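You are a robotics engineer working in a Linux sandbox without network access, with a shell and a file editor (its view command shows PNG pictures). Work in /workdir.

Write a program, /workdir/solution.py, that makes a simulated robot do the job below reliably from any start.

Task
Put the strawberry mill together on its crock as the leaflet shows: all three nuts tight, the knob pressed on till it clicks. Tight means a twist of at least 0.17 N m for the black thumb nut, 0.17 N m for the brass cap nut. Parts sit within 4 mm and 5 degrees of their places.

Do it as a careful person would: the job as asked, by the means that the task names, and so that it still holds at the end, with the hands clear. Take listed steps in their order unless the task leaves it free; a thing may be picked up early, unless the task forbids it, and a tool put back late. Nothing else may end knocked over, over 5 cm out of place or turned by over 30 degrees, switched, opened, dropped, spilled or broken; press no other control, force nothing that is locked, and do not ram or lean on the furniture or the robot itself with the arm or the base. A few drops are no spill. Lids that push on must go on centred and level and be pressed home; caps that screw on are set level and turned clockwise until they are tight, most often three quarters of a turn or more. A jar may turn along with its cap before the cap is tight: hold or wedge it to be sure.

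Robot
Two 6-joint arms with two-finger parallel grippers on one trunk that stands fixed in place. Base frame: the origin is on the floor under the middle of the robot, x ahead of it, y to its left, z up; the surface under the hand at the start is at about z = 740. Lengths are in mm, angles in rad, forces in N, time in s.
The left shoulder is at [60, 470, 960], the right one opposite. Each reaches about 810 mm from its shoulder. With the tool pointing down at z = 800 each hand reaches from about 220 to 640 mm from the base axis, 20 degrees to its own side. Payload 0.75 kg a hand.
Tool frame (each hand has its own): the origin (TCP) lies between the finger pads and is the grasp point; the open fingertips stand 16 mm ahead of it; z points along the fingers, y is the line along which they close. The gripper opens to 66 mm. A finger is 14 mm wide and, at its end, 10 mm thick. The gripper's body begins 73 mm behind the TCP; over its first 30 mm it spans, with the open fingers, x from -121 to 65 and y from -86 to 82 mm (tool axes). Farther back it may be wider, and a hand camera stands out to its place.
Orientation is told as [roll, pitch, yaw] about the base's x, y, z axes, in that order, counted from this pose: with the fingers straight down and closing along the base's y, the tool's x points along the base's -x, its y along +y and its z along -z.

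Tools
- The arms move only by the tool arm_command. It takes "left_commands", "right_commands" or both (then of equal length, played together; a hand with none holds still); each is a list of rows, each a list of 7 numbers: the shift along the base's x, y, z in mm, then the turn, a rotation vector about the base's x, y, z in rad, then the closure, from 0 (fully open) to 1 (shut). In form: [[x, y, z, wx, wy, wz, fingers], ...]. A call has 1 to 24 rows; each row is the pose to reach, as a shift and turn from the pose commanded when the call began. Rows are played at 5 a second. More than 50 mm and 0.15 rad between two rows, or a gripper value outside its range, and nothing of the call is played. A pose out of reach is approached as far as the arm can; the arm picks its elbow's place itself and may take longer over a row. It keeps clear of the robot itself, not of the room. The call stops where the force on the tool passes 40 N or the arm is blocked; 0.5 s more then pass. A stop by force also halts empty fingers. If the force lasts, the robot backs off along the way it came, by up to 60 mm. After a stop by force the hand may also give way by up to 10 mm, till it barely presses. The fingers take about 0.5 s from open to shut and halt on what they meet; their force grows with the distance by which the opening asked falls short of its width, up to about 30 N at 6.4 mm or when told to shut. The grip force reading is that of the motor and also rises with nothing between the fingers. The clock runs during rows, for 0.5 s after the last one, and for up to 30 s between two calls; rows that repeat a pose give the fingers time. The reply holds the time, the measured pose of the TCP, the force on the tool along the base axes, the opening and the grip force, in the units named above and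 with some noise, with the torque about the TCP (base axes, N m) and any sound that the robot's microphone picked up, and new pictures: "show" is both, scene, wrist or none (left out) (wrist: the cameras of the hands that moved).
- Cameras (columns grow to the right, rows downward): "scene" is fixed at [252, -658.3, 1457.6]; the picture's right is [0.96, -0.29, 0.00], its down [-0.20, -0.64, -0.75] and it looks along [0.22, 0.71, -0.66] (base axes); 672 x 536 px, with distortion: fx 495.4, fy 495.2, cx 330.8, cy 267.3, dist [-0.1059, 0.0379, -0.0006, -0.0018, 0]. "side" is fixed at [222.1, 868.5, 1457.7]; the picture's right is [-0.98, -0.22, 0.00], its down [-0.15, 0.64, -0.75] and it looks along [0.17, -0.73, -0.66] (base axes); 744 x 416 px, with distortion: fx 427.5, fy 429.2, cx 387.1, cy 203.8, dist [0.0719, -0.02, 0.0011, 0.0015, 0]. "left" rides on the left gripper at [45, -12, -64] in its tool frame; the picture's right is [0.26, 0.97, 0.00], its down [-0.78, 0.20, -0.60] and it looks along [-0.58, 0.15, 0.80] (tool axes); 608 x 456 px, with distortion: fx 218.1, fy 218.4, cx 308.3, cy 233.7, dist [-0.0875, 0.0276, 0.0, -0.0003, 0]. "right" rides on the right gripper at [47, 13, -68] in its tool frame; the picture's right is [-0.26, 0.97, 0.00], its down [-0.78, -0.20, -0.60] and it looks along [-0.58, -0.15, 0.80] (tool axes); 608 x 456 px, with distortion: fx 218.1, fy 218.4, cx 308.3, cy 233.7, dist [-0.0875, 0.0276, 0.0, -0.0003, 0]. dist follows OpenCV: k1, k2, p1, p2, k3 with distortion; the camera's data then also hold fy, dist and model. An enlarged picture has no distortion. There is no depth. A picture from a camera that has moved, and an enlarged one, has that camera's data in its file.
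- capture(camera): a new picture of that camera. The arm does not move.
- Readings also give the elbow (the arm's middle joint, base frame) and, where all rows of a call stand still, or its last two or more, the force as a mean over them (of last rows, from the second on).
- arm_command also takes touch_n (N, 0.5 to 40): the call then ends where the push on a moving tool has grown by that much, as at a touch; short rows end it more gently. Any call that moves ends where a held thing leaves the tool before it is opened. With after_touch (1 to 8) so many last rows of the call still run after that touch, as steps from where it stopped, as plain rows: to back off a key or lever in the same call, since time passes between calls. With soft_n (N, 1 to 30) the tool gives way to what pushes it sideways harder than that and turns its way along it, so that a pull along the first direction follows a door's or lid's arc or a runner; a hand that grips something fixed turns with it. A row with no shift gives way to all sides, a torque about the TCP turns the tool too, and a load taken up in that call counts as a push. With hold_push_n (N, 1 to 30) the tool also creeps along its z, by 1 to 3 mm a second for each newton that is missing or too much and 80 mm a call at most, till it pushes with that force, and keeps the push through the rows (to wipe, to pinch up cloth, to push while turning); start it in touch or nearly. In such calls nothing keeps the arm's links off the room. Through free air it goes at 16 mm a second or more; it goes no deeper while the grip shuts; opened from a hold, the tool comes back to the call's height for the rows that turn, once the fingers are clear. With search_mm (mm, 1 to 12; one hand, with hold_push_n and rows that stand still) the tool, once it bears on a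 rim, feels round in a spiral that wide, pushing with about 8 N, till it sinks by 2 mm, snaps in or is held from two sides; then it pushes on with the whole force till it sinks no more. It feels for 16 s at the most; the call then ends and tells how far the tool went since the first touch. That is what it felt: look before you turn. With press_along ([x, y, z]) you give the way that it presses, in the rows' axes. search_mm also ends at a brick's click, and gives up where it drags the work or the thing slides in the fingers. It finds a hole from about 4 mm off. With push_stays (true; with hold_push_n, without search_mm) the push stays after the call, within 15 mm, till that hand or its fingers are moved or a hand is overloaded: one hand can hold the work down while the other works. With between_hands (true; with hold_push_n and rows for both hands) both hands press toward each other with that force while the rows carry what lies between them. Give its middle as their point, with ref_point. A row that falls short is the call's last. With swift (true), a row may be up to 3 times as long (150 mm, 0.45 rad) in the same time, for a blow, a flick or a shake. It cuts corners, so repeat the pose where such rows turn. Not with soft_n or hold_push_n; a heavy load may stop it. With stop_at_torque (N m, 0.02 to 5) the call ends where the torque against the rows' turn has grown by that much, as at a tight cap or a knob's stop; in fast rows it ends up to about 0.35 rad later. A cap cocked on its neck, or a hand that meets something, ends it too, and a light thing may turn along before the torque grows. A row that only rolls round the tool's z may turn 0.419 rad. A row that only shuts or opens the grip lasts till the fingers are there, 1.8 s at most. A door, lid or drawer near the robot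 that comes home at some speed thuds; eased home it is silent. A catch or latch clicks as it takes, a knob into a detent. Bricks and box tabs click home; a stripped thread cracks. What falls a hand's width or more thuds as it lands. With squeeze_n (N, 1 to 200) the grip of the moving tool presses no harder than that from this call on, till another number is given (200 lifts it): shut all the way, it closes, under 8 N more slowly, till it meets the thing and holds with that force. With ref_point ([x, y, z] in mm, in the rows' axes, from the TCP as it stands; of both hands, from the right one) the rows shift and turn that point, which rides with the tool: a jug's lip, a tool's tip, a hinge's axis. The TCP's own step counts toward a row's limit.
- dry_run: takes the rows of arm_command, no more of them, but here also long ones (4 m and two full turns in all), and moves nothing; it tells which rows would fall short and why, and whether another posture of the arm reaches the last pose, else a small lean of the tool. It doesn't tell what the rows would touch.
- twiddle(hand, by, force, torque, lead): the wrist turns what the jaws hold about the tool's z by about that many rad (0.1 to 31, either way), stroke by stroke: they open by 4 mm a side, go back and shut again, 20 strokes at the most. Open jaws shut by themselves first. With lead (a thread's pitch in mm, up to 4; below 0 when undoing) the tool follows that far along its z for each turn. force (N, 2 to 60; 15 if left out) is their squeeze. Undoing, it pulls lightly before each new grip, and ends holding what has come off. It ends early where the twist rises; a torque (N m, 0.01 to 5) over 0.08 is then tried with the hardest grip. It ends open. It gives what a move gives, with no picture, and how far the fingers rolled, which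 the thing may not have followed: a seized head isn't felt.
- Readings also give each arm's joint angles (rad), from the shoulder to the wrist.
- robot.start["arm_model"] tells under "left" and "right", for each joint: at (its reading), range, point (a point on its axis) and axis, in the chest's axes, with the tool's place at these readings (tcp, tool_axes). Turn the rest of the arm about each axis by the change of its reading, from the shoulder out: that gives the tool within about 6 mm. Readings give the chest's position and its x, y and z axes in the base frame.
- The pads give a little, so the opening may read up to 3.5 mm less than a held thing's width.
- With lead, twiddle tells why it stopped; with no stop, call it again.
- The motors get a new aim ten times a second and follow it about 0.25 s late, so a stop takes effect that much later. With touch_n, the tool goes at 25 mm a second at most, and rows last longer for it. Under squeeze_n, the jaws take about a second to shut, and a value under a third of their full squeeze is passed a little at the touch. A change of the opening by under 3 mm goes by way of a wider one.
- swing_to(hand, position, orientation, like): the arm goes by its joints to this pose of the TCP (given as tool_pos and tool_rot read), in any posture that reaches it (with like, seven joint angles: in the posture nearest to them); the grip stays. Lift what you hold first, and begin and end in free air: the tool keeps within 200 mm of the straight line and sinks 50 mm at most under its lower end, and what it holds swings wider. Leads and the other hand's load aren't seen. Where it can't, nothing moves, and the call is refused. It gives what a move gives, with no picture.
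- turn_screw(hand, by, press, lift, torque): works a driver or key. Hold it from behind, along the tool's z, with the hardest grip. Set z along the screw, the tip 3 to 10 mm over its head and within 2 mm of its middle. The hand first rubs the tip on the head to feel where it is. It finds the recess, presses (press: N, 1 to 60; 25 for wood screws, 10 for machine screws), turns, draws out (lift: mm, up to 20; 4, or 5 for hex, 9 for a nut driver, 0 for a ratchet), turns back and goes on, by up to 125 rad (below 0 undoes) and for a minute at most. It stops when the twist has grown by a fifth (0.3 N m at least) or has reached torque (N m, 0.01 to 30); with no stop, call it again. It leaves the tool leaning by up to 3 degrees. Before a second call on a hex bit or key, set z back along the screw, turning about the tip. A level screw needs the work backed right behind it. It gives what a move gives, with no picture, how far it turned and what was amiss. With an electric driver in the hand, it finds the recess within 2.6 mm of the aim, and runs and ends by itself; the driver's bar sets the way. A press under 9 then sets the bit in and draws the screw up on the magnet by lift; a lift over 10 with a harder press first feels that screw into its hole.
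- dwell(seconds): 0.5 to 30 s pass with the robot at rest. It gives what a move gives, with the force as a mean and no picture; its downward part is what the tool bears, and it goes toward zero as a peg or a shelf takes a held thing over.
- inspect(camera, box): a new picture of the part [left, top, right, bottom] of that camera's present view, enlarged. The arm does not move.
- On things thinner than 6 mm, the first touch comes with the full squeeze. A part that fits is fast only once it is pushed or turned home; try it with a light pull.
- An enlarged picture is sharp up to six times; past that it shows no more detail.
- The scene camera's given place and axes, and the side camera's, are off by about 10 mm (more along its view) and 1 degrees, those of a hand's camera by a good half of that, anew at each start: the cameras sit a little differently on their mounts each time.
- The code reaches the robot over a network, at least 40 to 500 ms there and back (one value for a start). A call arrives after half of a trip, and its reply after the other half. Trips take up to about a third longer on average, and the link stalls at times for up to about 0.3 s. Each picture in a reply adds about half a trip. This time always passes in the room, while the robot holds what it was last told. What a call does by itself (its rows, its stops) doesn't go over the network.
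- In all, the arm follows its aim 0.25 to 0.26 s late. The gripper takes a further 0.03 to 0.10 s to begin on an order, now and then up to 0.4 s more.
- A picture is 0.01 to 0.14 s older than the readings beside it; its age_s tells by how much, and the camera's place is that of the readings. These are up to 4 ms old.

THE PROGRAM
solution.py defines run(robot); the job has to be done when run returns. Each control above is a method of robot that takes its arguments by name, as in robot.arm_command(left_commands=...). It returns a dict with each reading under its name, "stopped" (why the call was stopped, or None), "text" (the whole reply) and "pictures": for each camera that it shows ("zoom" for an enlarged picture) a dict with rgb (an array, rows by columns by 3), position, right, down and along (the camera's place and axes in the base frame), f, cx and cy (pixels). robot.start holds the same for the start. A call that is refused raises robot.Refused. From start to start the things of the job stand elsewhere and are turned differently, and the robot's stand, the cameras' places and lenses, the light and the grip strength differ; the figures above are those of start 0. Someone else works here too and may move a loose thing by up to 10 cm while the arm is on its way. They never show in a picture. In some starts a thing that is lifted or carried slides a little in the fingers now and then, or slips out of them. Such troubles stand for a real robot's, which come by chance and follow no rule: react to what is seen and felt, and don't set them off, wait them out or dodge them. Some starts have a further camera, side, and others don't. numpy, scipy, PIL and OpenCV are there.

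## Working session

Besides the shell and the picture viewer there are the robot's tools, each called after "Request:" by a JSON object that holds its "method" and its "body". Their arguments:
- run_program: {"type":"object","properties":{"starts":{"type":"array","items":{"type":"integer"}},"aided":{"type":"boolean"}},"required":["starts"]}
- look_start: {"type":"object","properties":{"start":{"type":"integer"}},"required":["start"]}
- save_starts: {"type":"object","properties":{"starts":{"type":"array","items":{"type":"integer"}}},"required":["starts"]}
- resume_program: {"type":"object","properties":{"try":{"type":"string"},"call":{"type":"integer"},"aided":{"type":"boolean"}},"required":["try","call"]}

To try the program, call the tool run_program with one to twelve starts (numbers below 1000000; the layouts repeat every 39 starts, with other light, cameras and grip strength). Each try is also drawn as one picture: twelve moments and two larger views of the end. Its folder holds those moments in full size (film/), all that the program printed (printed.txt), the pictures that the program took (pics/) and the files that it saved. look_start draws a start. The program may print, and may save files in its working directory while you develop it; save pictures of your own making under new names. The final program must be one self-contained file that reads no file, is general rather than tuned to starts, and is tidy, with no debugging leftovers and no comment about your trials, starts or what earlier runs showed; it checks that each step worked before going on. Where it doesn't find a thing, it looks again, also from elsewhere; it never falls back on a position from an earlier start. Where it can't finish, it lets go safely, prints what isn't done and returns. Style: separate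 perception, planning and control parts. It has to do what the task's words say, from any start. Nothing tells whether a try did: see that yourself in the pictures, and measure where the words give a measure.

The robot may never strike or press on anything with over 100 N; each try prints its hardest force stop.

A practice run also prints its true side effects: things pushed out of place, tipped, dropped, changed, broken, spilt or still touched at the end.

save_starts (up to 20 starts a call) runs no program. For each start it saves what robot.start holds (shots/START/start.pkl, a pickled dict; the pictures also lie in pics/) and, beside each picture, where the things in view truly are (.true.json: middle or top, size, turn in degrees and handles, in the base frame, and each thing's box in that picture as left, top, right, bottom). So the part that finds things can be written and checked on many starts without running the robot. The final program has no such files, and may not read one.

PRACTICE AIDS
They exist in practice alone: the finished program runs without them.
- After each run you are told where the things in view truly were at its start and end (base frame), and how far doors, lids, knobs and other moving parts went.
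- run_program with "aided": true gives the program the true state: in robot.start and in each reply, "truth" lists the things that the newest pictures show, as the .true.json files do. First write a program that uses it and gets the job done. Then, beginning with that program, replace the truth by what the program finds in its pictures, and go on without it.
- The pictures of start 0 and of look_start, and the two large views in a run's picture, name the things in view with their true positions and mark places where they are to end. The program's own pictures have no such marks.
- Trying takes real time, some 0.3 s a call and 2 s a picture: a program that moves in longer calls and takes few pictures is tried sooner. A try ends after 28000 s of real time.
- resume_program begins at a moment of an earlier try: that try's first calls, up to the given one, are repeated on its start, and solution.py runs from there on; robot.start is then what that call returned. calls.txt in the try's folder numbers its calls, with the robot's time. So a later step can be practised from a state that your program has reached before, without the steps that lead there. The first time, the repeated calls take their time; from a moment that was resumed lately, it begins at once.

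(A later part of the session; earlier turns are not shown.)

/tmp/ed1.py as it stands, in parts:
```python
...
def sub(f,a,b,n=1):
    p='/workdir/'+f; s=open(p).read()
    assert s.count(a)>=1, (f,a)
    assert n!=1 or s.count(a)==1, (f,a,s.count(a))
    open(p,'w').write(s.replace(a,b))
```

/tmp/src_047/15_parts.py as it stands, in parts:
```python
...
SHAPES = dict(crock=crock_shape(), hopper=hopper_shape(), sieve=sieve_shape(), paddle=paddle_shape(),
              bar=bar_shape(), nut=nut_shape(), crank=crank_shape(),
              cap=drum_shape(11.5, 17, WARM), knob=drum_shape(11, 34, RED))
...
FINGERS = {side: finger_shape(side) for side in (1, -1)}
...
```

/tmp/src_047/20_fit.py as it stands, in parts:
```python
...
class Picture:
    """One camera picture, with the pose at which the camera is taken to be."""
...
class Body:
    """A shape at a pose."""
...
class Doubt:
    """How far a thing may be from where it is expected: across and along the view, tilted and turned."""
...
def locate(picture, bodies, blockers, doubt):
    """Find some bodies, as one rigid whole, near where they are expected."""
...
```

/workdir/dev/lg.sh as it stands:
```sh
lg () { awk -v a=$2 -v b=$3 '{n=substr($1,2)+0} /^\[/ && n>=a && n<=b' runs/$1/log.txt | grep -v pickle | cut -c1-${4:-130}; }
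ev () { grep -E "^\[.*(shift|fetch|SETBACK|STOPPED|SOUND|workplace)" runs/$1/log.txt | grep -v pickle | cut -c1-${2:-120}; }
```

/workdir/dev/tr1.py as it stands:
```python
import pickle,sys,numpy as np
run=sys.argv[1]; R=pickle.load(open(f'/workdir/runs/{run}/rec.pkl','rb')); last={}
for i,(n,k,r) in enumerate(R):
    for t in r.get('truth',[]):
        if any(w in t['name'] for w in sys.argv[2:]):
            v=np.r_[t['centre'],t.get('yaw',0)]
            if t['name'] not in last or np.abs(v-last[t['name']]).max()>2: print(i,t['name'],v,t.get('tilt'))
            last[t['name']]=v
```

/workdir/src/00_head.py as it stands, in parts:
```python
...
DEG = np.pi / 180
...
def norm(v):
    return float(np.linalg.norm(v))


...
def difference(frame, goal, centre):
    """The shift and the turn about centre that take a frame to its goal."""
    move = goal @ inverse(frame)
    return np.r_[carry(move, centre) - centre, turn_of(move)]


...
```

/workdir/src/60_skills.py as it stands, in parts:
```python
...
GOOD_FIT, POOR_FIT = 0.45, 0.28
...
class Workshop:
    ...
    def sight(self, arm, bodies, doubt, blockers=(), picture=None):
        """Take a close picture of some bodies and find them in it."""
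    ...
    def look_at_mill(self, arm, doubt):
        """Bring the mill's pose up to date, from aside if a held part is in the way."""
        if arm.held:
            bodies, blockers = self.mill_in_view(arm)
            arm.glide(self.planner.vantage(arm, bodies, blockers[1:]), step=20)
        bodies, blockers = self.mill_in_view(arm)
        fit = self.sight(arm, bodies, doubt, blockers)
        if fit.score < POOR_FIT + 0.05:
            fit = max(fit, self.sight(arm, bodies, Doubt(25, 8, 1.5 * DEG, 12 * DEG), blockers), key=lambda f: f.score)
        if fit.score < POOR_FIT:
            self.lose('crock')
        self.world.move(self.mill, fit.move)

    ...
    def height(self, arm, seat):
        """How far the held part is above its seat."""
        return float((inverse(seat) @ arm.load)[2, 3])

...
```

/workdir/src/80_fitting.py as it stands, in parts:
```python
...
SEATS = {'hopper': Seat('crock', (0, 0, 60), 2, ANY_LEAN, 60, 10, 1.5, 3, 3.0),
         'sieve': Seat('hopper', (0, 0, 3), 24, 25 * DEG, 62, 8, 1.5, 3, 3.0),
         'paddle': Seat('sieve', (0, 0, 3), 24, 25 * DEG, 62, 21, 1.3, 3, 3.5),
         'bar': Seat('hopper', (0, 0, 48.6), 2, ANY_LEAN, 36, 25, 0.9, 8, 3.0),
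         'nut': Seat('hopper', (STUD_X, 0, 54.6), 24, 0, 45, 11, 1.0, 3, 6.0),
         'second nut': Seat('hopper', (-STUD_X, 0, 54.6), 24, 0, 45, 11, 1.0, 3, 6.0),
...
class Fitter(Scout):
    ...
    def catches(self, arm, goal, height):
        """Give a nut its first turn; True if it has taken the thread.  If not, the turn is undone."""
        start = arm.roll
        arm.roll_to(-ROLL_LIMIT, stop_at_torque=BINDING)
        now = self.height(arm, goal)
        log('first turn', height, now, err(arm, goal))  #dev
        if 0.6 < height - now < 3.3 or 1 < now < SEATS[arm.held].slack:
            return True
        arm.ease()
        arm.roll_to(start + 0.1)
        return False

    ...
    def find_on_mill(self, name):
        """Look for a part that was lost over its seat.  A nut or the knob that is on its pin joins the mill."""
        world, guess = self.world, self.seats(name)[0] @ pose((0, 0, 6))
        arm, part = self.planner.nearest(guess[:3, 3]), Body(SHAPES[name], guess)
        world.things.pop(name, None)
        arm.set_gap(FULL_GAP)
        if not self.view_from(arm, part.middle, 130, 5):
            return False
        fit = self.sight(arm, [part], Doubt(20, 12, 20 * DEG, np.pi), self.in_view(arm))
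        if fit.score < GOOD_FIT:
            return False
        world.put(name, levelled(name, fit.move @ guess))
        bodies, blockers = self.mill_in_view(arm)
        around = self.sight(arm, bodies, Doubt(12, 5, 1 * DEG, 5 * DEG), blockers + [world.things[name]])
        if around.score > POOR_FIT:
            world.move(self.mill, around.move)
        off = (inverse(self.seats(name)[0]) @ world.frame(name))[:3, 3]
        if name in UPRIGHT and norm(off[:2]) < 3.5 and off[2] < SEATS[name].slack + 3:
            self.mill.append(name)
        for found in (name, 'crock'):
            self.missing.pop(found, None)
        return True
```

```bash
cd /workdir; cat dev/lib.py; head -30 dev/fr8.py; cat > dev/w1.py <<'E'
import os,glob,sys; os.makedirs('/tmp/off',exist_ok=True); os.chdir('/tmp/off')
exec(open('/workdir/dev/lib.py').read())
import pickle,time
def load(f):
    d=pickle.load(open(f,'rb')); p=Picture.__new__(Picture); vars(p).update(d['pic']); p.rgb=cv2.imdecode(np.frombuffer(d['png'],np.uint8),1); p._tones={}
    B=lambda L:[Body(SHAPES[n] if isinstance(n,str) else FINGERS[n[1]],F) for n,F in L]
    return d,p,B(d['bodies']),B(d['blockers'])
SIX=np.array([1,1,1,57.3,57.3,57.3]); np.set_printoptions(linewidth=200,suppress=True,precision=1)
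n=0
for f in sorted(glob.glob('/workdir/runs/04[89]*/fit*_hopper+bar.pkl')):
    d,p,b,k=load(f)
    if d['score']>0.45: continue
    n+=1;t=time.process_time()
    w=locate(p,b,k,Doubt(25,8,1.5*DEG,20*DEG))
    dd=difference(d['move'],w.move,b[0].middle)*SIX
    if np.abs(dd).max()>1 or abs(w.score-d['score'])>0.03: print(f[14:],round(d['score'],2),round(w.score,2),dd,round(time.process_time()-t,1))
print(n)
E
python dev/w1.py
```

```text
import glob,pickle,json,sys,time
exec(''.join(open(f).read() for f in sorted(glob.glob('/workdir/src/*.py'))))
np.set_printoptions(linewidth=200,suppress=True,precision=2)
def tile(ims,cols,out='/workdir/view/a.png'):
    h=max(i.shape[0] for i in ims);w=max(i.shape[1] for i in ims)
    W=np.zeros((h*((len(ims)+cols-1)//cols),w*cols,3),np.uint8)
    for k,i in enumerate(ims): W[(k//cols)*h:(k//cols)*h+i.shape[0],(k%cols)*w:(k%cols)*w+i.shape[1]]=i
    cv2.imwrite(out,W)
def draw(pic,bodies=(),blockers=(),sc=1,col=(0,255,0),im=None,text=None):
    if im is None:
        im=(255*(pic.rgb[:,:,::-1]/255.)**0.75).astype(np.uint8)
        if sc!=1: im=cv2.resize(im,None,fx=sc,fy=sc,interpolation=cv2.INTER_CUBIC if sc>1 else cv2.INTER_AREA)
    if len(bodies):
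        P=visible_edges(pic,bodies,blockers,500)[:,:3]
        for u,v in np.round((pic.project(P)+0.5)*sc-0.5).astype(int): im[min(v,im.shape[0]-1),max(u-1,0):u+1]=col
    if text: cv2.putText(im,text,(3,14),0,.5,(0,0,0),3); cv2.putText(im,text,(3,14),0,.5,(255,255,255),1)
    return im
def unpack(r):
    r=dict(r); r['pictures']={k:{**{a:b for a,b in p.items() if a!='png'},'rgb':cv2.imdecode(np.frombuffer(p['png'],np.uint8),1)} for k,p in r['pictures'].items()}
    return r
NAMES={'stoneware crock':'crock','mill hopper':'hopper','sieve disc':'sieve','mill paddle':'paddle','red bridge bar':'bar','mill crank':'crank','black thumb nut':'nut','brass cap nut':'cap','red crank knob':'knob','yellow hopper tray':'tray','yellow crank tray':'tray','mill leaflet':'leaflet'}
def true_frame(t):
    F=standing(t['centre'][0],t['centre'][1],t['foot_top_z'][0],t['yaw']*DEG)
    return F@pose([-26.7,0,0]) if t['name']=='mill crank' else F
def load(run):
    """arms, pictures (with .side, .zoom, .gap), truth"""
    log=pickle.load(open(f'/workdir/runs/{run}/rec.pkl','rb'))
    class R: start=unpack(log[0][2])
    link=Link(R); arms={s:Arm(link,s) for s in('left','right')}; pics=[]; T={}
    for n,(name,k,r) in enumerate(log):
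        for t in r.get('truth',[]):
            if t['name'] in NAMES: T[(t['name'],tuple(t['centre']))]=t
        if name in('capture','inspect') and k['camera'] in arms:
            rr=unpack(r); setattr(R,name,staticmethod(lambda rr=rr,**_:rr)); p=arms[k['camera']].photograph(np.zeros((2,3)) if name=='inspect' else None)
            p.side=k['camera']; p.zoom=name=='inspect'; p.gap=arms[p.side].gap; p.call=n; pics.append(p)
        else: link.readings.update(r)
    return arms,pics,[(NAMES[t['name']],true_frame(t),t) for t in T.values()]
def shape_named(n): return FINGERS[n[1]] if isinstance(n,tuple) else SHAPES[n]
def loadfit(f):
    d=pickle.load(open(f,'rb')); p=Picture.__new__(Picture); vars(p).update(d['pic']); p._tones={}
    p.rgb=cv2.imdecode(np.frombuffer(d['png'],np.uint8),1); d['p']=p; d['file']=f
    d['B']=[Body(shape_named(n),F) for n,F in d['bodies']]; d['K']=[Body(shape_named(n),F) for n,F in d['blockers']]; d['D']=Doubt(**d['doubt'])
    return d
def ortho(pic,F,xs,ys,z,sc=8):
    g=np.stack(np.meshgrid(np.arange(xs[0],xs[1],1/sc),np.arange(ys[1],ys[0],-1/sc),[z]),-1)[:,:,0]
    im=pic.sample(pic.rgb,pic.project(carry(F,g)))[:,:,::-1].astype(float); lo,hi=np.percentile(im,(2,99.5)); im=np.clip((im-lo)/(hi-lo)*255,0,255).astype(np.uint8).copy()
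    for x in range(int(np.ceil(xs[0]/10))*10,int(xs[1]),10):
        for y in range(int(np.ceil(ys[0]/10))*10,int(ys[1]),10): cv2.circle(im,(int((x-xs[0])*sc),int((ys[1]-y)*sc)),1,(0,0,255),-1)
        cv2.putText(im,str(x),(int((x-xs[0])*sc)-8,10),0,.35,(255,0,0))
    for y in range(int(np.ceil(ys[0]/10))*10,int(ys[1]),10): cv2.putText(im,str(y),(0,int((ys[1]-y)*sc)+3),0,.35,(255,0,0))
    return im
from scipy.optimize import least_squares
_g=open('/workdir/dev/geo.py').read(); exec(_g[_g.index('def fitparams'):_g.index('def tru(')])
exec(open('/workdir/dev/lib.py').read())
D=pickle.load(open('runs/012_start1/fr.pkl','rb')); a0=D[0][2]
dev=np.array([d[3][4]-d[2][4] for d in D]).reshape(6,48)*1e3; dev-=dev.mean()
F=np.array([d[4][0] for d in D]).reshape(6,48)
for k in range(6):
    print(k,dev[k,11:30][::-1].round().astype(int)); print(' ',dev[k,29:48].round().astype(int), np.corrcoef(dev[k,11:29][::-1],dev[k,30:48])[0,1].round(2))
x=dev.ravel(); print([round(np.corrcoef(x[:-l],x[l:])[0,1],2) for l in range(1,8)])
048_start45/fit0650_hopper+bar.pkl 0.37 0.39 [ 0.1 -0.1 -0.5  0.6 -0.2 -3.7] 0.4
048_start63/fit1019_hopper+bar.pkl 0.37 0.4 [ 0.3 -0.3 -0.6 -0.  -0.1 -3.6] 0.3
049_start85/fit0643_hopper+bar.pkl 0.36 0.49 [ -2.4   0.7   0.9   1.2  -0.1 -11.1] 0.3
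049_start85/fit0682_hopper+bar.pkl 0.43 0.6 [-0.1 -0.   0.4  0.4  0.2 -8. ] 0.3
049_start85/fit0725_hopper+bar.pkl 0.39 0.48 [ 0.  -0.2  0.4  0.8 -0.  -2. ] 0.4
126
```

```bash
cd /workdir; python - <<'E'
exec(open('/tmp/ed1.py').read())
sub('src/60_skills.py',"""        if fit.score < POOR_FIT + 0.05:
            fit = max(fit, self.sight(arm, bodies, Doubt(25, 8, 1.5 * DEG, 12 * DEG), blockers), key=lambda f: f.score)""",
"""        if fit.score < GOOD_FIT:
            fit = max(fit, self.sight(arm, bodies, Doubt(25, 8, 1.5 * DEG, 20 * DEG), blockers), key=lambda f: f.score)""")
sub('src/80_fitting.py',"""        now = self.height(arm, goal)
""","""        now, aside = self.height(arm, goal), norm((arm.load - goal)[:2, 3])
""")
sub('src/80_fitting.py',"""        if 0.6 < height - now < 3.3 or 1 < now < SEATS[arm.held].slack:
            return True""","""        if aside < 4.2 and (0.6 < height - now < 3.3 or 1 < now < SEATS[arm.held].slack):
            return True""")
E
source dev/lg.sh; lg 049_start90 285 375 150
```

```text
[285] locate bar 0.71 400 [-0.7 -1.  -2.4  0.3  1.  -0.1] 0.21
[285] grip 25.4 [ 2.82  0.3  19.97] [ 0.8 -0.5]
[287] down 0.0 [ 0.2 -0.3  3.7  0.1  0.1 -0.1] [-2. -5.  2.]
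[288] down 0.0 [ 1.2  0.3  0.6 -0.2 -0.2  0.2] [ -7. -13.   5.]
[289] down 0.0 [ 2.1  1.4  0.4  0.1 -0.5  0.1] [3. 5. 9.]
[290] down 1.5 [ 2.1  1.4  0.4  0.2 -0.2  0. ] [-1.  1.  7.]
[293] fetch bar left 0.41 12.0 48 48
[299] locate bar 0.69 400 [-1.4  1.4  0.8  0.4  0.4 -0. ] 0.13
[301] at 14 [ 0.7 -0.7  1.3 -0.2  0.2  0.1]
[302] locate bar 0.08 400 [ 3.3 -4.9  2.9  0.1 -0.2 -0.4] 0.12
[302] SETBACK bar the bar is not where it was 
[315] locate bar 0.56 400 [  2.8 -21.5  -8.3  -5.5   0.6   0. ] 1.99
[315] shift bar left 7.01 [390. 490. 744.]
[320] locate bar 0.57 400 [-0.  -0.4  0.9  4.9 -0.5 -0. ] 0.22
[323] at 14 [-0.2 -0.9  0.9 -0.1 -0.  -0.3]
[324] locate bar 0.52 400 [ 0.1 -0.3 -0.3 -0.3  0.1 -0.1] 0.18
[331] at 0 [-0.2  0.7 -0.8 -0.1 -0.   0.2]
[332] shut 25.0 26
[334] locate bar 0.23 292 [ 1.2  0.4  3.1 -2.   1.6  0.5] 0.21
[335] locate bar 0.38 348 [-6.2 13.3  0.5 -0.5  0.5 42.9] 0.89
[335] SETBACK bar the bar is not in the fingers 
[336] STOPPED arm_command stopped in row 1 (left hand): the held thing left the tool; the commanded pose is now the measured one
[336] SETBACK bar the bar slipped out of the fingers 
[350] locate bar 0.58 400 [  2.8 -30.6  -8.1  -4.2   0.1   0.7] 2.0
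[350] shift bar left 5.1 [390. 490. 744.]
[355] locate bar 0.58 400 [ 0.6 -0.5  1.1  0.1  0.1 -0.2] 0.21
[356] at 14 [ 0.5  0.7 -0.6  0.3  0.2  0.2]
[357] locate bar 0.56 400 [-0.  -0.2 -0.3 -0.1  0.1 -0. ] 0.17
[359] at 0 [0.  0.1 0.4 0.  0.  0.3]
[360] shut 24.8 26
[362] locate bar 0.49 400 [-0.   0.3 -0.4 -0.4  0.  -0.1] 0.23
[362] grip 25.2 [-10.45   0.01  34.7 ] [ 0.2 -0.1]
[365] locate bar 0.4 400 [ 1.2 -0.3  0.3  0.5  0.1 -0.2] 0.28
[366] locate bar 0.45 400 [ 1.5 -0.5  0.3  1.4 -0.5 -0.1] 0.74
[366] grip 24.9 [-10.79  -0.21  34.3 ] [-0.  -0.3]
[368] down 0.0 [ 1.3 -0.5  4.3 -0.  -0.2  0.3] [-9.  2.  2.]
[369] down 0.0 [ 0.1 -0.3  1.   0.1  0.1  0.1] [ 1. -1.  5.]
[370] down 0.0 [ 0.2 -0.   1.   0.3  0.1  0.1] [-8.  1. 12.]
[371] down 1.5 [ 0.3 -0.   1.   0.3  0.1  0.1] [ 8. -1.  8.]
[374] fetch bar left 0.2 0.0 48 48
```

```bash
cd /workdir; python dev/tr1.py 049_start90 bridge | head -40; echo; source dev/lg.sh; lg 049_start91 742 790 150;  python dev/tr1.py 049_start91 "mill crank" | head -30
```

```text
0 red bridge bar [ 455. -155.  759.    0.] 0
279 red bridge bar [ 453. -156.  777.    0.] 1
281 red bridge bar [ 451. -158.  800.    0.] 1
282 red bridge bar [372. -26. 792. 173.] 2
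283 red bridge bar [367. -21. 791. 180.] 2
284 red bridge bar [ 367.  -20.  765. -179.] 1
286 red bridge bar [ 367.  -18.  753. -180.] 1
287 red bridge bar [ 367.  -20.  746. -180.] 1
288 red bridge bar [ 368.  -20.  743. -179.] 0
300 red bridge bar [ 428.    7.  743. -179.] 0
361 red bridge bar [ 425.   10.  764. -179.] 0
363 red bridge bar [ 426.   10.  913. -179.] 0
364 red bridge bar [399. 488. 773. -30.] 0
367 red bridge bar [396. 488. 756. -30.] 1
368 red bridge bar [398. 488. 750. -29.] 0
369 red bridge bar [396. 488. 747. -29.] 0
384 red bridge bar [397. 488. 772. -29.] 0
386 red bridge bar [351. 177. 912. -62.] 0
387 red bridge bar [353. 176. 887. -62.] 1
389 red bridge bar [318. 175. 897. -61.] 0
391 red bridge bar [352. 178. 886. -62.] 1
392 red bridge bar [353. 178. 880. -62.] 1
395 red bridge bar [352. 176. 876. -62.] 1
400 red bridge bar [353. 177. 872. -62.] 1
401 red bridge bar [353. 177. 867. -62.] 1
402 red bridge bar [353. 177. 864. -62.] 1
403 red bridge bar [353. 177. 860. -62.] 1
404 red bridge bar [353. 178. 855. -62.] 1
405 red bridge bar [353. 177. 852. -62.] 1
501 red bridge bar [351. 180. 852. -61.] 0

[742] locate crank 0.72 400 [ 0.5  0.  -1.4 -1.7  0.3 -0.1] 0.21
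[744] at 14 [ 0.6  0.2  0.9  0.1 -0.4 -0.2]
[745] locate crank 0.71 400 [-0.1 -0.2  0.1 -0.9  0.1 -0. ] 0.19
[746] at 0 [-0.6 -0.2  0.1  0.   0.   0. ]
[747] shut 18.1 20.2
[749] locate crank 0.66 400 [-1.  -0.2  0.1 -0.4  0.2 -0.2] 0.24
[749] grip 18.1 [-24.65  -0.09  12.78] [-0.3  0.3]
[750] STOPPED arm_command stopped in row 8 (right hand): the held thing left the tool; the commanded pose is now the measured one
[750] SETBACK crank the crank slipped out of the fingers 
[762] locate crank 0.73 400 [   1.1    0.6   -4.7   -2.9    1.5 -157.9] 2.03
[766] locate hopper+bar 0.45 400 [-0.1  0.1  0.  -0.   0.1 -0.1] 0.26
[767] locate paddle 0.43 400 [-0.  -0.7 -0.3 -0.1 -0.1  0.2] 0.33
[767] flats -104.23 [('paddle', [322.0, 159.0, 839.0], -104.0, 0, [806.0, 873.0])]
[767] shift crank right 1.21 [290. -20. 740.]
[771] locate crank 0.06 400 [ 8.  14.9  6.6  0.6  0.2  1. ] 0.24
[771] SETBACK crank the crank is not where it was 
[781] locate crank 0.71 400 [  -8.4   -4.1   -5.7   -0.5   -0.4 -155.9] 2.2
[785] locate hopper+bar 0.44 400 [-0.1 -0.1 -0.2 -0.1 -0.1  0.1] 0.31
[786] locate paddle 0.44 400 [ 0.1 -0.6 -0.3  0.   0.  -0.1] 0.36
[786] flats -104.26 [('paddle', [322.0, 159.0, 839.0], -104.0, 0, [806.0, 873.0])]
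[786] shift crank right 0.37 [290. -20. 740.]
[790] locate crank 0.7 400 [ 0.1 -0.1  0.1 -1.6  0.3 -0.1] 0.23
0 mill crank [ 339. -365.  757. -164.] 0
748 mill crank [ 339. -365.  782. -164.] 0
750 mill crank [ 340. -365.  757. -158.] 0
770 mill crank [ 425. -386.  757. -156.] 0
796 mill crank [ 424. -385.  782. -155.] 0
798 mill crank [315. -20. 800.   0.] 1
799 mill crank [315. -18. 779.   0.] 1
801 mill crank [317. -21. 762.   0.] 1
802 mill crank [317. -19. 758.   0.] 0
803 mill crank [317. -20. 754.   0.] 1
826 mill crank [316. -17. 771.   0.] 0
828 mill crank [316. -17. 795.   0.] 0
829 mill crank [342. 140. 929. -44.] 0
830 mill crank [342. 141. 898. -44.] 0
835 mill crank [342. 139. 889. -44.] 1
836 mill crank [339. 140. 889. -45.] 0
841 mill crank [343. 139. 882. -44.] 1
843 mill crank [342. 139. 878. -44.] 1
844 mill crank [342. 140. 873. -44.] 1
953 mill crank [338. 138. 870. -53.] 2
992 mill crank [336. 135. 870. -59.] 1
993 mill crank [332. 134. 871. -67.] 1
1005 mill crank [334. 134. 870. -64.] 1
1006 mill crank [303. 178. 870. 134.] 0
1007 mill crank [348. 154. 870. -11.] 0
1018 mill crank [350. 155. 870.  -8.] 1
1020 mill crank [ 315.  132.  870. -107.] 0
1071 mill crank [300. 175. 870. 144.] 0
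```

```bash
cd /workdir; cat src/10_shape.py src/15_parts.py
```

```text
# =============================================================================
# The parts' shapes
# =============================================================================

# A cue tells how the colour changes from a face across its edge, as a direction
# in (brightness, red over blue, red over green).  Its negative suits a hole.
CUES = np.array([(0, 0, 0), (0, 1, 0), (0, 0, -1), (0, -1, 0), (1, 0, 0), (-1, 0, 0)], float)
PLAIN, COOL, RED, WARM, DARK, BRIGHT = range(6)
SKIN = 0.3


def cue_vectors(cues):
    cues = np.asarray(cues).astype(int)
    return CUES[np.abs(cues)] * np.sign(cues)[..., None]


class Shape:
    """A rigid body as the cameras see it: edges, round walls and solid matter.

    An edge sample is a row of point, tangent, weight and cue; outlines run anticlockwise.
    """

    def __init__(self, spacing, period=0.0):
        self.spacing = spacing
        self.period = period    # the turn after which it looks the same; 0 if it is round
        self.edges = np.zeros((0, 8))
        self.walls = []
        self.solids = []
        self._grid = self._surface = None
        self._clouds = {}

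    @property
    def middle(self):
        return np.r_[np.mean([self.edges[:, 0].min(), self.edges[:, 0].max()]).round(), 0, self.edges[:, 2].mean()]

    def _line(self, a, b, weight, cue, least=1):
        count = max(least, round(norm(b - a) / self.spacing))
        along = (np.arange(count)[:, None] + 0.5) / count
        return np.c_[a + along * (b - a), np.tile([*unit(b - a), weight, cue], (count, 1))]

    def ring(self, radius, z, cue=PLAIN, weight=1.0, at=(0, 0), skip=None):
        """A level circular edge; skip(x, y) marks stretches where there is none."""
        count = max(20, int(2 * np.pi * round(radius) / self.spacing))
        a = (np.arange(count) + 0.5) * 2 * np.pi / count
        x, y, one = at[0] + radius * np.cos(a), at[1] + radius * np.sin(a), np.ones(count)
        rows = np.c_[x, y, z * one, -np.sin(a), np.cos(a), 0 * one, weight * one, cue * one]
        self.edges = np.vstack([self.edges, rows if skip is None else rows[~skip(x, y)]])

    def path(self, corners, cue=PLAIN, weight=1.0):
        """Straight edges through the given corners."""
        corners = np.asarray(corners, float)
        self.edges = np.vstack([self.edges] + [self._line(a, b, weight, cue) for a, b in zip(corners, corners[1:])])

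    def outline(self, corners, z, cue=PLAIN, weight=1.0, closed=True):
        self.path([(x, y, z) for x, y in list(corners) + list(corners[:closed])], cue, weight)

    def wall(self, r0, z0, r1, z1, cue=PLAIN, weight=1.0, at=(0, 0)):
        """A round wall, whose outline depends on the viewpoint."""
        self.walls.append((np.array(at, float), r0, z0, r1, z1, weight, cue))

    def lathe(self, profile, at=(0, 0)):
        """Solid matter: a polygon of (radius, z) turned about an upright axis."""
        profile = np.array(profile, float)
        reach = profile[:, 0].max()
        low = (at[0] - reach, at[1] - reach, profile[:, 1].min())
        high = (at[0] + reach, at[1] + reach, profile[:, 1].max())
        mirrored = np.where(profile[:, :1] == 0, profile - (2, 0), profile)
        self.solids.append((low, high, lambda x, y, z: within(mirrored, np.hypot(x - at[0], y - at[1]), z)))

    def rod(self, radius, z0, z1, at=(0, 0)):
        self.lathe([(0, z0), (radius, z0), (radius, z1), (0, z1)], at)

    def prism(self, corners, z0, z1, holes=()):
        """Solid matter: a polygon raised from z0 to z1, less round holes (x, y, radius)."""
        corners = np.array(corners, float)

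        def inside(x, y, z):
            solid = within(corners, x, y) & (z > z0 + SKIN) & (z < z1 - SKIN)
            for hx, hy, radius in holes:
                solid &= np.hypot(x - hx, y - hy) > radius + SKIN
            return solid
        self.solids.append(((*corners.min(0), z0), (*corners.max(0), z1), inside))

    def hull(self, corners):
        """Solid matter: the convex hull of some corners."""
        corners = np.array(corners, float)
        faces = ConvexHull(corners).equations

        def inside(x, y, z):
            return np.all([a * x + b * y + c * z + d < -SKIN for a, b, c, d in faces], axis=0)
        self.solids.append((corners.min(0), corners.max(0), inside))

    def pin(self, radius, z0, z1, chamfer, weight=1.0, at=(0, 0)):
        """An upright round pin with a chamfered end."""
        self.wall(radius, z0, radius, z1 - chamfer, PLAIN, weight, at)
        self.ring(radius, z1 - chamfer, PLAIN, weight * 0.6, at)
        self.ring(radius - chamfer, z1, PLAIN, weight * 0.6, at)
        self.rod(radius, z0, z1 - chamfer / 2, at)

    def edges_from(self, eye):
        """All edge samples, with the outlines of round walls as seen from eye."""
        rows = [self.edges]
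        for at, r0, z0, r1, z1, weight, cue in self.walls:
            away = eye[:2] - at
            cosine = (r0 + (r1 - r0) * (eye[2] - z0) / (z1 - z0)) / max(norm(away), 1e-6)
            for side in (1, -1) if abs(cosine) < 0.9 else ():
                out = heading(bearing(away) + side * np.arccos(cosine))
                rows.append(self._line((*at, z0) + r0 * out, (*at, z1) + r1 * out, weight, cue * side, 3))
        return np.vstack(rows)

    def grid(self):
        """The solid matter as (lowest corner, cell size, boolean cells)."""
        if self._grid is None:
            low = np.min([s[0] for s in self.solids], axis=0) - 2
            high = np.max([s[1] for s in self.solids], axis=0) + 2
            cell = 0.5 if np.prod(high - low) < 6e5 else 1.0 if np.prod(high - low) < 5e6 else 4.0
            low, high = low - cell, high + cell
            axes = [np.arange(a, b, cell) + cell / 2 for a, b in zip(low, high)]
            cells = np.zeros([len(a) for a in axes], bool)
            for a, b, inside in self.solids:
                span = [slice(*np.searchsorted(axis, (u, v))) for axis, u, v in zip(axes, a, b)]
                cells[tuple(span)] |= inside(*np.meshgrid(*[x[s] for x, s in zip(axes, span)], indexing='ij'))
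            self._grid = low, cell, cells
        return self._grid

    def surface(self):
        """A search tree of points that cover the surface."""
        if self._surface is None:
            low, cell, cells = self.grid()
            index = np.argwhere(cells & ~ndimage.binary_erosion(cells))
            self._surface = cKDTree(low + cell * (index[np.unique(index // 2 @ (1e8, 1e4, 1), return_index=True)[1]] + 0.5))
        return self._surface

    def cloud(self, spacing):
        if spacing not in self._clouds:
            points = self.surface().data
            self._clouds[spacing] = points[np.unique(np.floor(points / spacing) @ (1e8, 1e4, 1), return_index=True)[1]]
        return self._clouds[spacing]

    def contains(self, points):
        low, cell, cells = self.grid()
        index = np.clip(((points - low) / cell).astype(int), 0, np.array(cells.shape) - 1)
        return cells[index[..., 0], index[..., 1], index[..., 2]]

    def hides(self, points, eye):
        """Which of the points this body hides from eye (all in its own frame)."""
        low, cell, cells = self.grid()
        high = low + cell * np.array(cells.shape)
        ray = unit(eye - points)
        ray[np.abs(ray) < 1e-6] = 1e-6
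        a, b = (low - points) / ray, (high - points) / ray
        enter = np.maximum(np.minimum(a, b).max(1), 1.2)
        leave = np.minimum(np.maximum(a, b).min(1), np.linalg.norm(eye - points, axis=1))
        crossing = np.flatnonzero(leave > enter)
        hidden = np.zeros(len(points), bool)
        if len(crossing):
            enter, leave = enter[crossing, None], leave[crossing, None]
            steps = enter + (leave - enter) * np.linspace(0, 1, int((leave - enter).max() / cell / 1.3) + 2)
            hidden[crossing] = self.contains(points[crossing, None] + steps[..., None] * ray[crossing, None]).any(1)
        return hidden


def within(polygon, x, y):
    """Which points lie inside a polygon by more than the skin's depth."""
    scale = 10
    low = polygon.min(0) - 1
    size = ((polygon.max(0) + 1 - low) * scale).astype(int)
    mask = np.zeros(size[::-1], np.uint8)
    cv2.fillPoly(mask, [np.round((polygon - low) * scale).astype(np.int32)], 1)
    deep = cv2.distanceTransform(mask, cv2.DIST_L2, 3) > SKIN * scale
    column = np.clip(((x - low[0]) * scale).astype(int), 0, size[0] - 1)
    row = np.clip(((y - low[1]) * scale).astype(int), 0, size[1] - 1)
    return deep[row, column]


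def rectangle(x0, x1, y0, y1):
    return [(x0, y0), (x1, y0), (x1, y1), (x0, y1)]


def arc(radius, start, end, count, at=(0, 0)):
    return [(at[0] + radius * np.cos(a), at[1] + radius * np.sin(a)) for a in np.linspace(start, end, count)]


def hexagon(across_flats, phase=0.0):
    return arc(across_flats / np.sqrt(3), phase, phase + 300 * DEG, 6)


def crock_shape():
    s = Shape(1.5, np.pi)
    s.ring(69, 105, COOL, skip=lambda x, y: abs(y) < 22)
    s.ring(62.8, 105, -BRIGHT)
    s.wall(69, 8, 69, 100, weight=0.5)
    s.lathe([(0, 0), (63, 0), (69, 6), (69, 105), (65.9, 106), (62.8, 105), (62.8, 6), (0, 6)])
    ridge = [(14.35, 106), (17.35, 110.6), (21.9, 110.5)]
    for k in (1, -1):
        s.path([(k * 101.9, -k * 19, 102.8), (k * 101.9, k * 19, 102.8)], COOL, 2)
        s.prism(rectangle(k * 64, k * 101.5, -20.6, 20.6), 94, 104.5)
        for j in (1, -1):
            for y, z in ridge:
                s.path([(k * 76.5, j * y, z), (k * 99.5, j * y, z)], weight=2)
            for x in (76, 99.9):
                s.path([(k * x, j * y, z) for y, z in ridge], weight=2)
            s.hull([(k * x, j * y, z) for x in (76, 99.9) for y, z in ridge + [(14.5, 104), (19, 104)]])
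    return s


def hopper_shape():
    s = Shape(1.5, np.pi)
    s.ring(68, 49, COOL, skip=lambda x, y: abs(y) < 15)
    s.ring(57.7, 49, -COOL)
    s.ring(46.65, 2.9, COOL)
    s.ring(36.8, 2.9, -COOL)
    s.ring(68, 45.2, weight=0.3, skip=lambda x, y: abs(y) < 15)
    s.lathe([(36.8, 0), (48.7, 0), (60.5, 45.2), (68, 45.2), (68, 49), (57.7, 49), (46.65, 2.9), (36.8, 2.9)])
    for k in (1, -1):
        s.outline([(k * 66.5, -k * 13.3), (k * 99.8, -k * 13.3), (k * 99.8, k * 13.3), (k * 66.5, k * 13.3)],
                  48.6, COOL, closed=False)
        s.prism(rectangle(k * 63, k * 99.8, -13.3, 13.3), 45.2, 48.6)
        s.pin(3, 48.6, 62.8, 0.9, at=(k * STUD_X, 0))
    return s


def sieve_shape():
    s = Shape(0.8)
    s.ring(44.8, 3, COOL)
    s.ring(44.8, 0, weight=0.3)
    s.rod(44.8, 0, 3)
    s.pin(6, 3, 21, 1.8)
    return s


def paddle_shape():
    s = Shape(0.7, np.pi)
    s.ring(10.3, 24)
    s.wall(10.3, 6, 10.3, 24, weight=0.5)
    s.rod(10.3, 0, 24)
    s.wall(6, 24, 6, 52)
    s.ring(6, 52, weight=0.5)
    s.rod(6, 0, 52)
    corners = hexagon(9.6, -30 * DEG)
    s.outline(corners, 60)
    s.prism(corners, 51, 60)
    for x, y in corners:
        s.path([(x, y, 52), (x, y, 60)])
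    s.pin(2.85, 60, 67, 0.8)
    for start in (0, np.pi):
        rim = np.c_[arc(42, start, start + 120.5 * DEG, 13), np.linspace(3, 19, 13)]
        hub = rim * (0.25, 0.25, 1)
        s.path([hub[0], *rim, hub[-1]], DARK)
        for k in range(0, 12, 2):
            patch = np.vstack([rim[k:k + 3], hub[k:k + 3]])
            s.hull(np.vstack([patch - (0, 0, 0.5), patch - (0, 0, 3)]))
    return s


def bar_shape():
    s = Shape(1.0, np.pi)
    holes = [(0, 0, 6.95), (STUD_X, 0, 3.95), (-STUD_X, 0, 3.95)]
    for z, weight in ((6, 1.0), (0, 0.6)):
        for k in (1, -1):
            s.outline([(-k * 100, -k * 12.9), (k * 100, -k * 12.9)], z, RED, 0.4 * weight, closed=False)
            s.outline([(k * 100, -k * 12.9), (k * 100, k * 12.9)], z, RED, 1.5 * weight, closed=False)
        for x, y, radius in holes:
            s.ring(radius, z, -RED, 1.5, at=(x, y))
    s.prism(rectangle(-100, 100, -13, 13), 0, 6, holes)
    return s


def nut_shape():
    s = Shape(0.5)
    s.ring(12.1, 14, COOL)
    s.ring(3.25, 14, DARK)
    s.wall(12.4, 4.4, 12.4, 13.5, DARK)
    s.ring(12.4, 4.4, DARK, 0.5)
    s.lathe([(0, 0), (8, 0), (8, 4.4), (12.4, 4.4), (12.4, 14), (0, 14)])
    return s


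def drum_shape(radius, height, cue):
    """A plain upright cylinder with a chamfered top."""
    s = Shape(0.5)
    s.ring(radius - 1.2, height)
    s.ring(radius, height - 1.2, cue, 0.6)
    s.wall(radius, 0.5, radius, height - 1.2, cue)
    s.ring(radius, 0.5, cue, 0.5)
    s.lathe([(0, 0), (radius, 0), (radius, height - 1.2), (radius - 1.2, height), (0, height)])
    return s


def crank_shape():
    """The origin lies in the hexagon hole, and x points to the pin."""
    s = Shape(0.6, 2 * np.pi)
    half = arc(8.1, 0, 88.6 * DEG, 5, (58.0, 1.1)) + arc(5.25, 88.6 * DEG, np.pi, 5, (-5.9, 5.6))
    corners = half + [(x, -y) for x, y in half[::-1]]
    s.outline(corners, 8, COOL)
    s.outline(corners, 0, weight=0.3)
    s.outline(hexagon(10.35, 30 * DEG), 8, -COOL)
    s.prism(corners, 0, 8, [(0, 0, 5.4)])
    s.pin(4.0, 8, 26, 1.7, at=(CRANK_ARM, 0))
    return s


def peg_shape(radius, height, chamfer):
    s = Shape(0.25)
    s.pin(radius, 0, height, chamfer)
    return s


def tray_shape(depth, rests):
    """A tray, with x along its long side; rests holds the wooden pieces on it as (outline, height)."""
    s = Shape(3.0, 2 * np.pi)
    x, y = TRAY_HALF
    s.prism(rectangle(-x, x, -y, y), 0, TRAY_FLOOR)
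    for k in (1, -1):
        s.prism(rectangle(k * (x - RIM), k * x, -y, y), 0, depth)
        s.prism(rectangle(-x, x, k * (y - RIM), k * y), 0, depth)
    for corners, height in rests:
        s.prism(corners, 0, height)
    return s


def leaflet_shape():
    """The board that leans back; the origin is the middle of its foot."""
    s = Shape(3.0, 2 * np.pi)
    s.hull([(x, y, z) for x, z in ((0, 0), (195, 0), (195, 268), (0, 6)) for y in (-215, 215)])
    return s


def finger_shape(side):
    """One finger of the shut gripper, in the tool's frame; side is the sign of its y."""
    front, rear, outer = (8.35, 0, 16), (-1.55, 0, 16), (8.35, 1.6, 16)
    front_root, rear_root, outer_root = (18.3, 5.3, -35), (-22.4, 5.75, -45), (18.7, 23.9, -35)
    mirror = np.array([1, side, 1.0])
    s = Shape(0.8)
    s.path(np.array([front, rear]) * mirror, weight=3)
    for a, b, share in ((rear, rear_root, 0.7), (outer, outer_root, 0.6)):
        s.path(np.array([a, a + share * np.subtract(b, a)]) * mirror)
    s.hull(np.array([front, rear, outer, (-1.55, 1.6, 16), front_root, rear_root, outer_root, (-22.4, 26, -45),
                     (21, 7, -44), (21, 26, -44), (18, 7, -60), (18, 26, -60), (-22, 7, -60), (-22, 26, -60)]) * mirror)
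    return s


STUD_X = 86.0
CRANK_ARM = 56.0
TRAY_HALF, TRAY_FLOOR, RIM = np.array([160.0, 120.0]), 4.0, 5.0
SHAPES = dict(crock=crock_shape(), hopper=hopper_shape(), sieve=sieve_shape(), paddle=paddle_shape(),
              bar=bar_shape(), nut=nut_shape(), crank=crank_shape(),
              cap=drum_shape(11.5, 17, WARM), knob=drum_shape(11, 34, RED))
SHAPES.update({'left tray': tray_shape(18, [(rectangle(-90, -80, -65, -55), 20)]),
               'right tray': tray_shape(16, [(rectangle(x - 6, x + 6, 0, 100), 16) for x in (-50, 50)]
                                        + [(rectangle(x - 6, x + 6, -85, -35), 16) for x in (65, 95)]),
               'leaflet': leaflet_shape(), 'second nut': SHAPES['nut']})
SHAPES.update({'stud': peg_shape(3, 8.2, 0.9), 'thread': peg_shape(2.85, 7.4, 0.8), 'sieve pin': peg_shape(6, 18, 1.8)})
FINGERS = {side: finger_shape(side) for side in (1, -1)}


def fingers_at(tool, gap):
    return [Body(shape, tool @ pose((0, side * gap / 2, 0))) for side, shape in FINGERS.items()]
```

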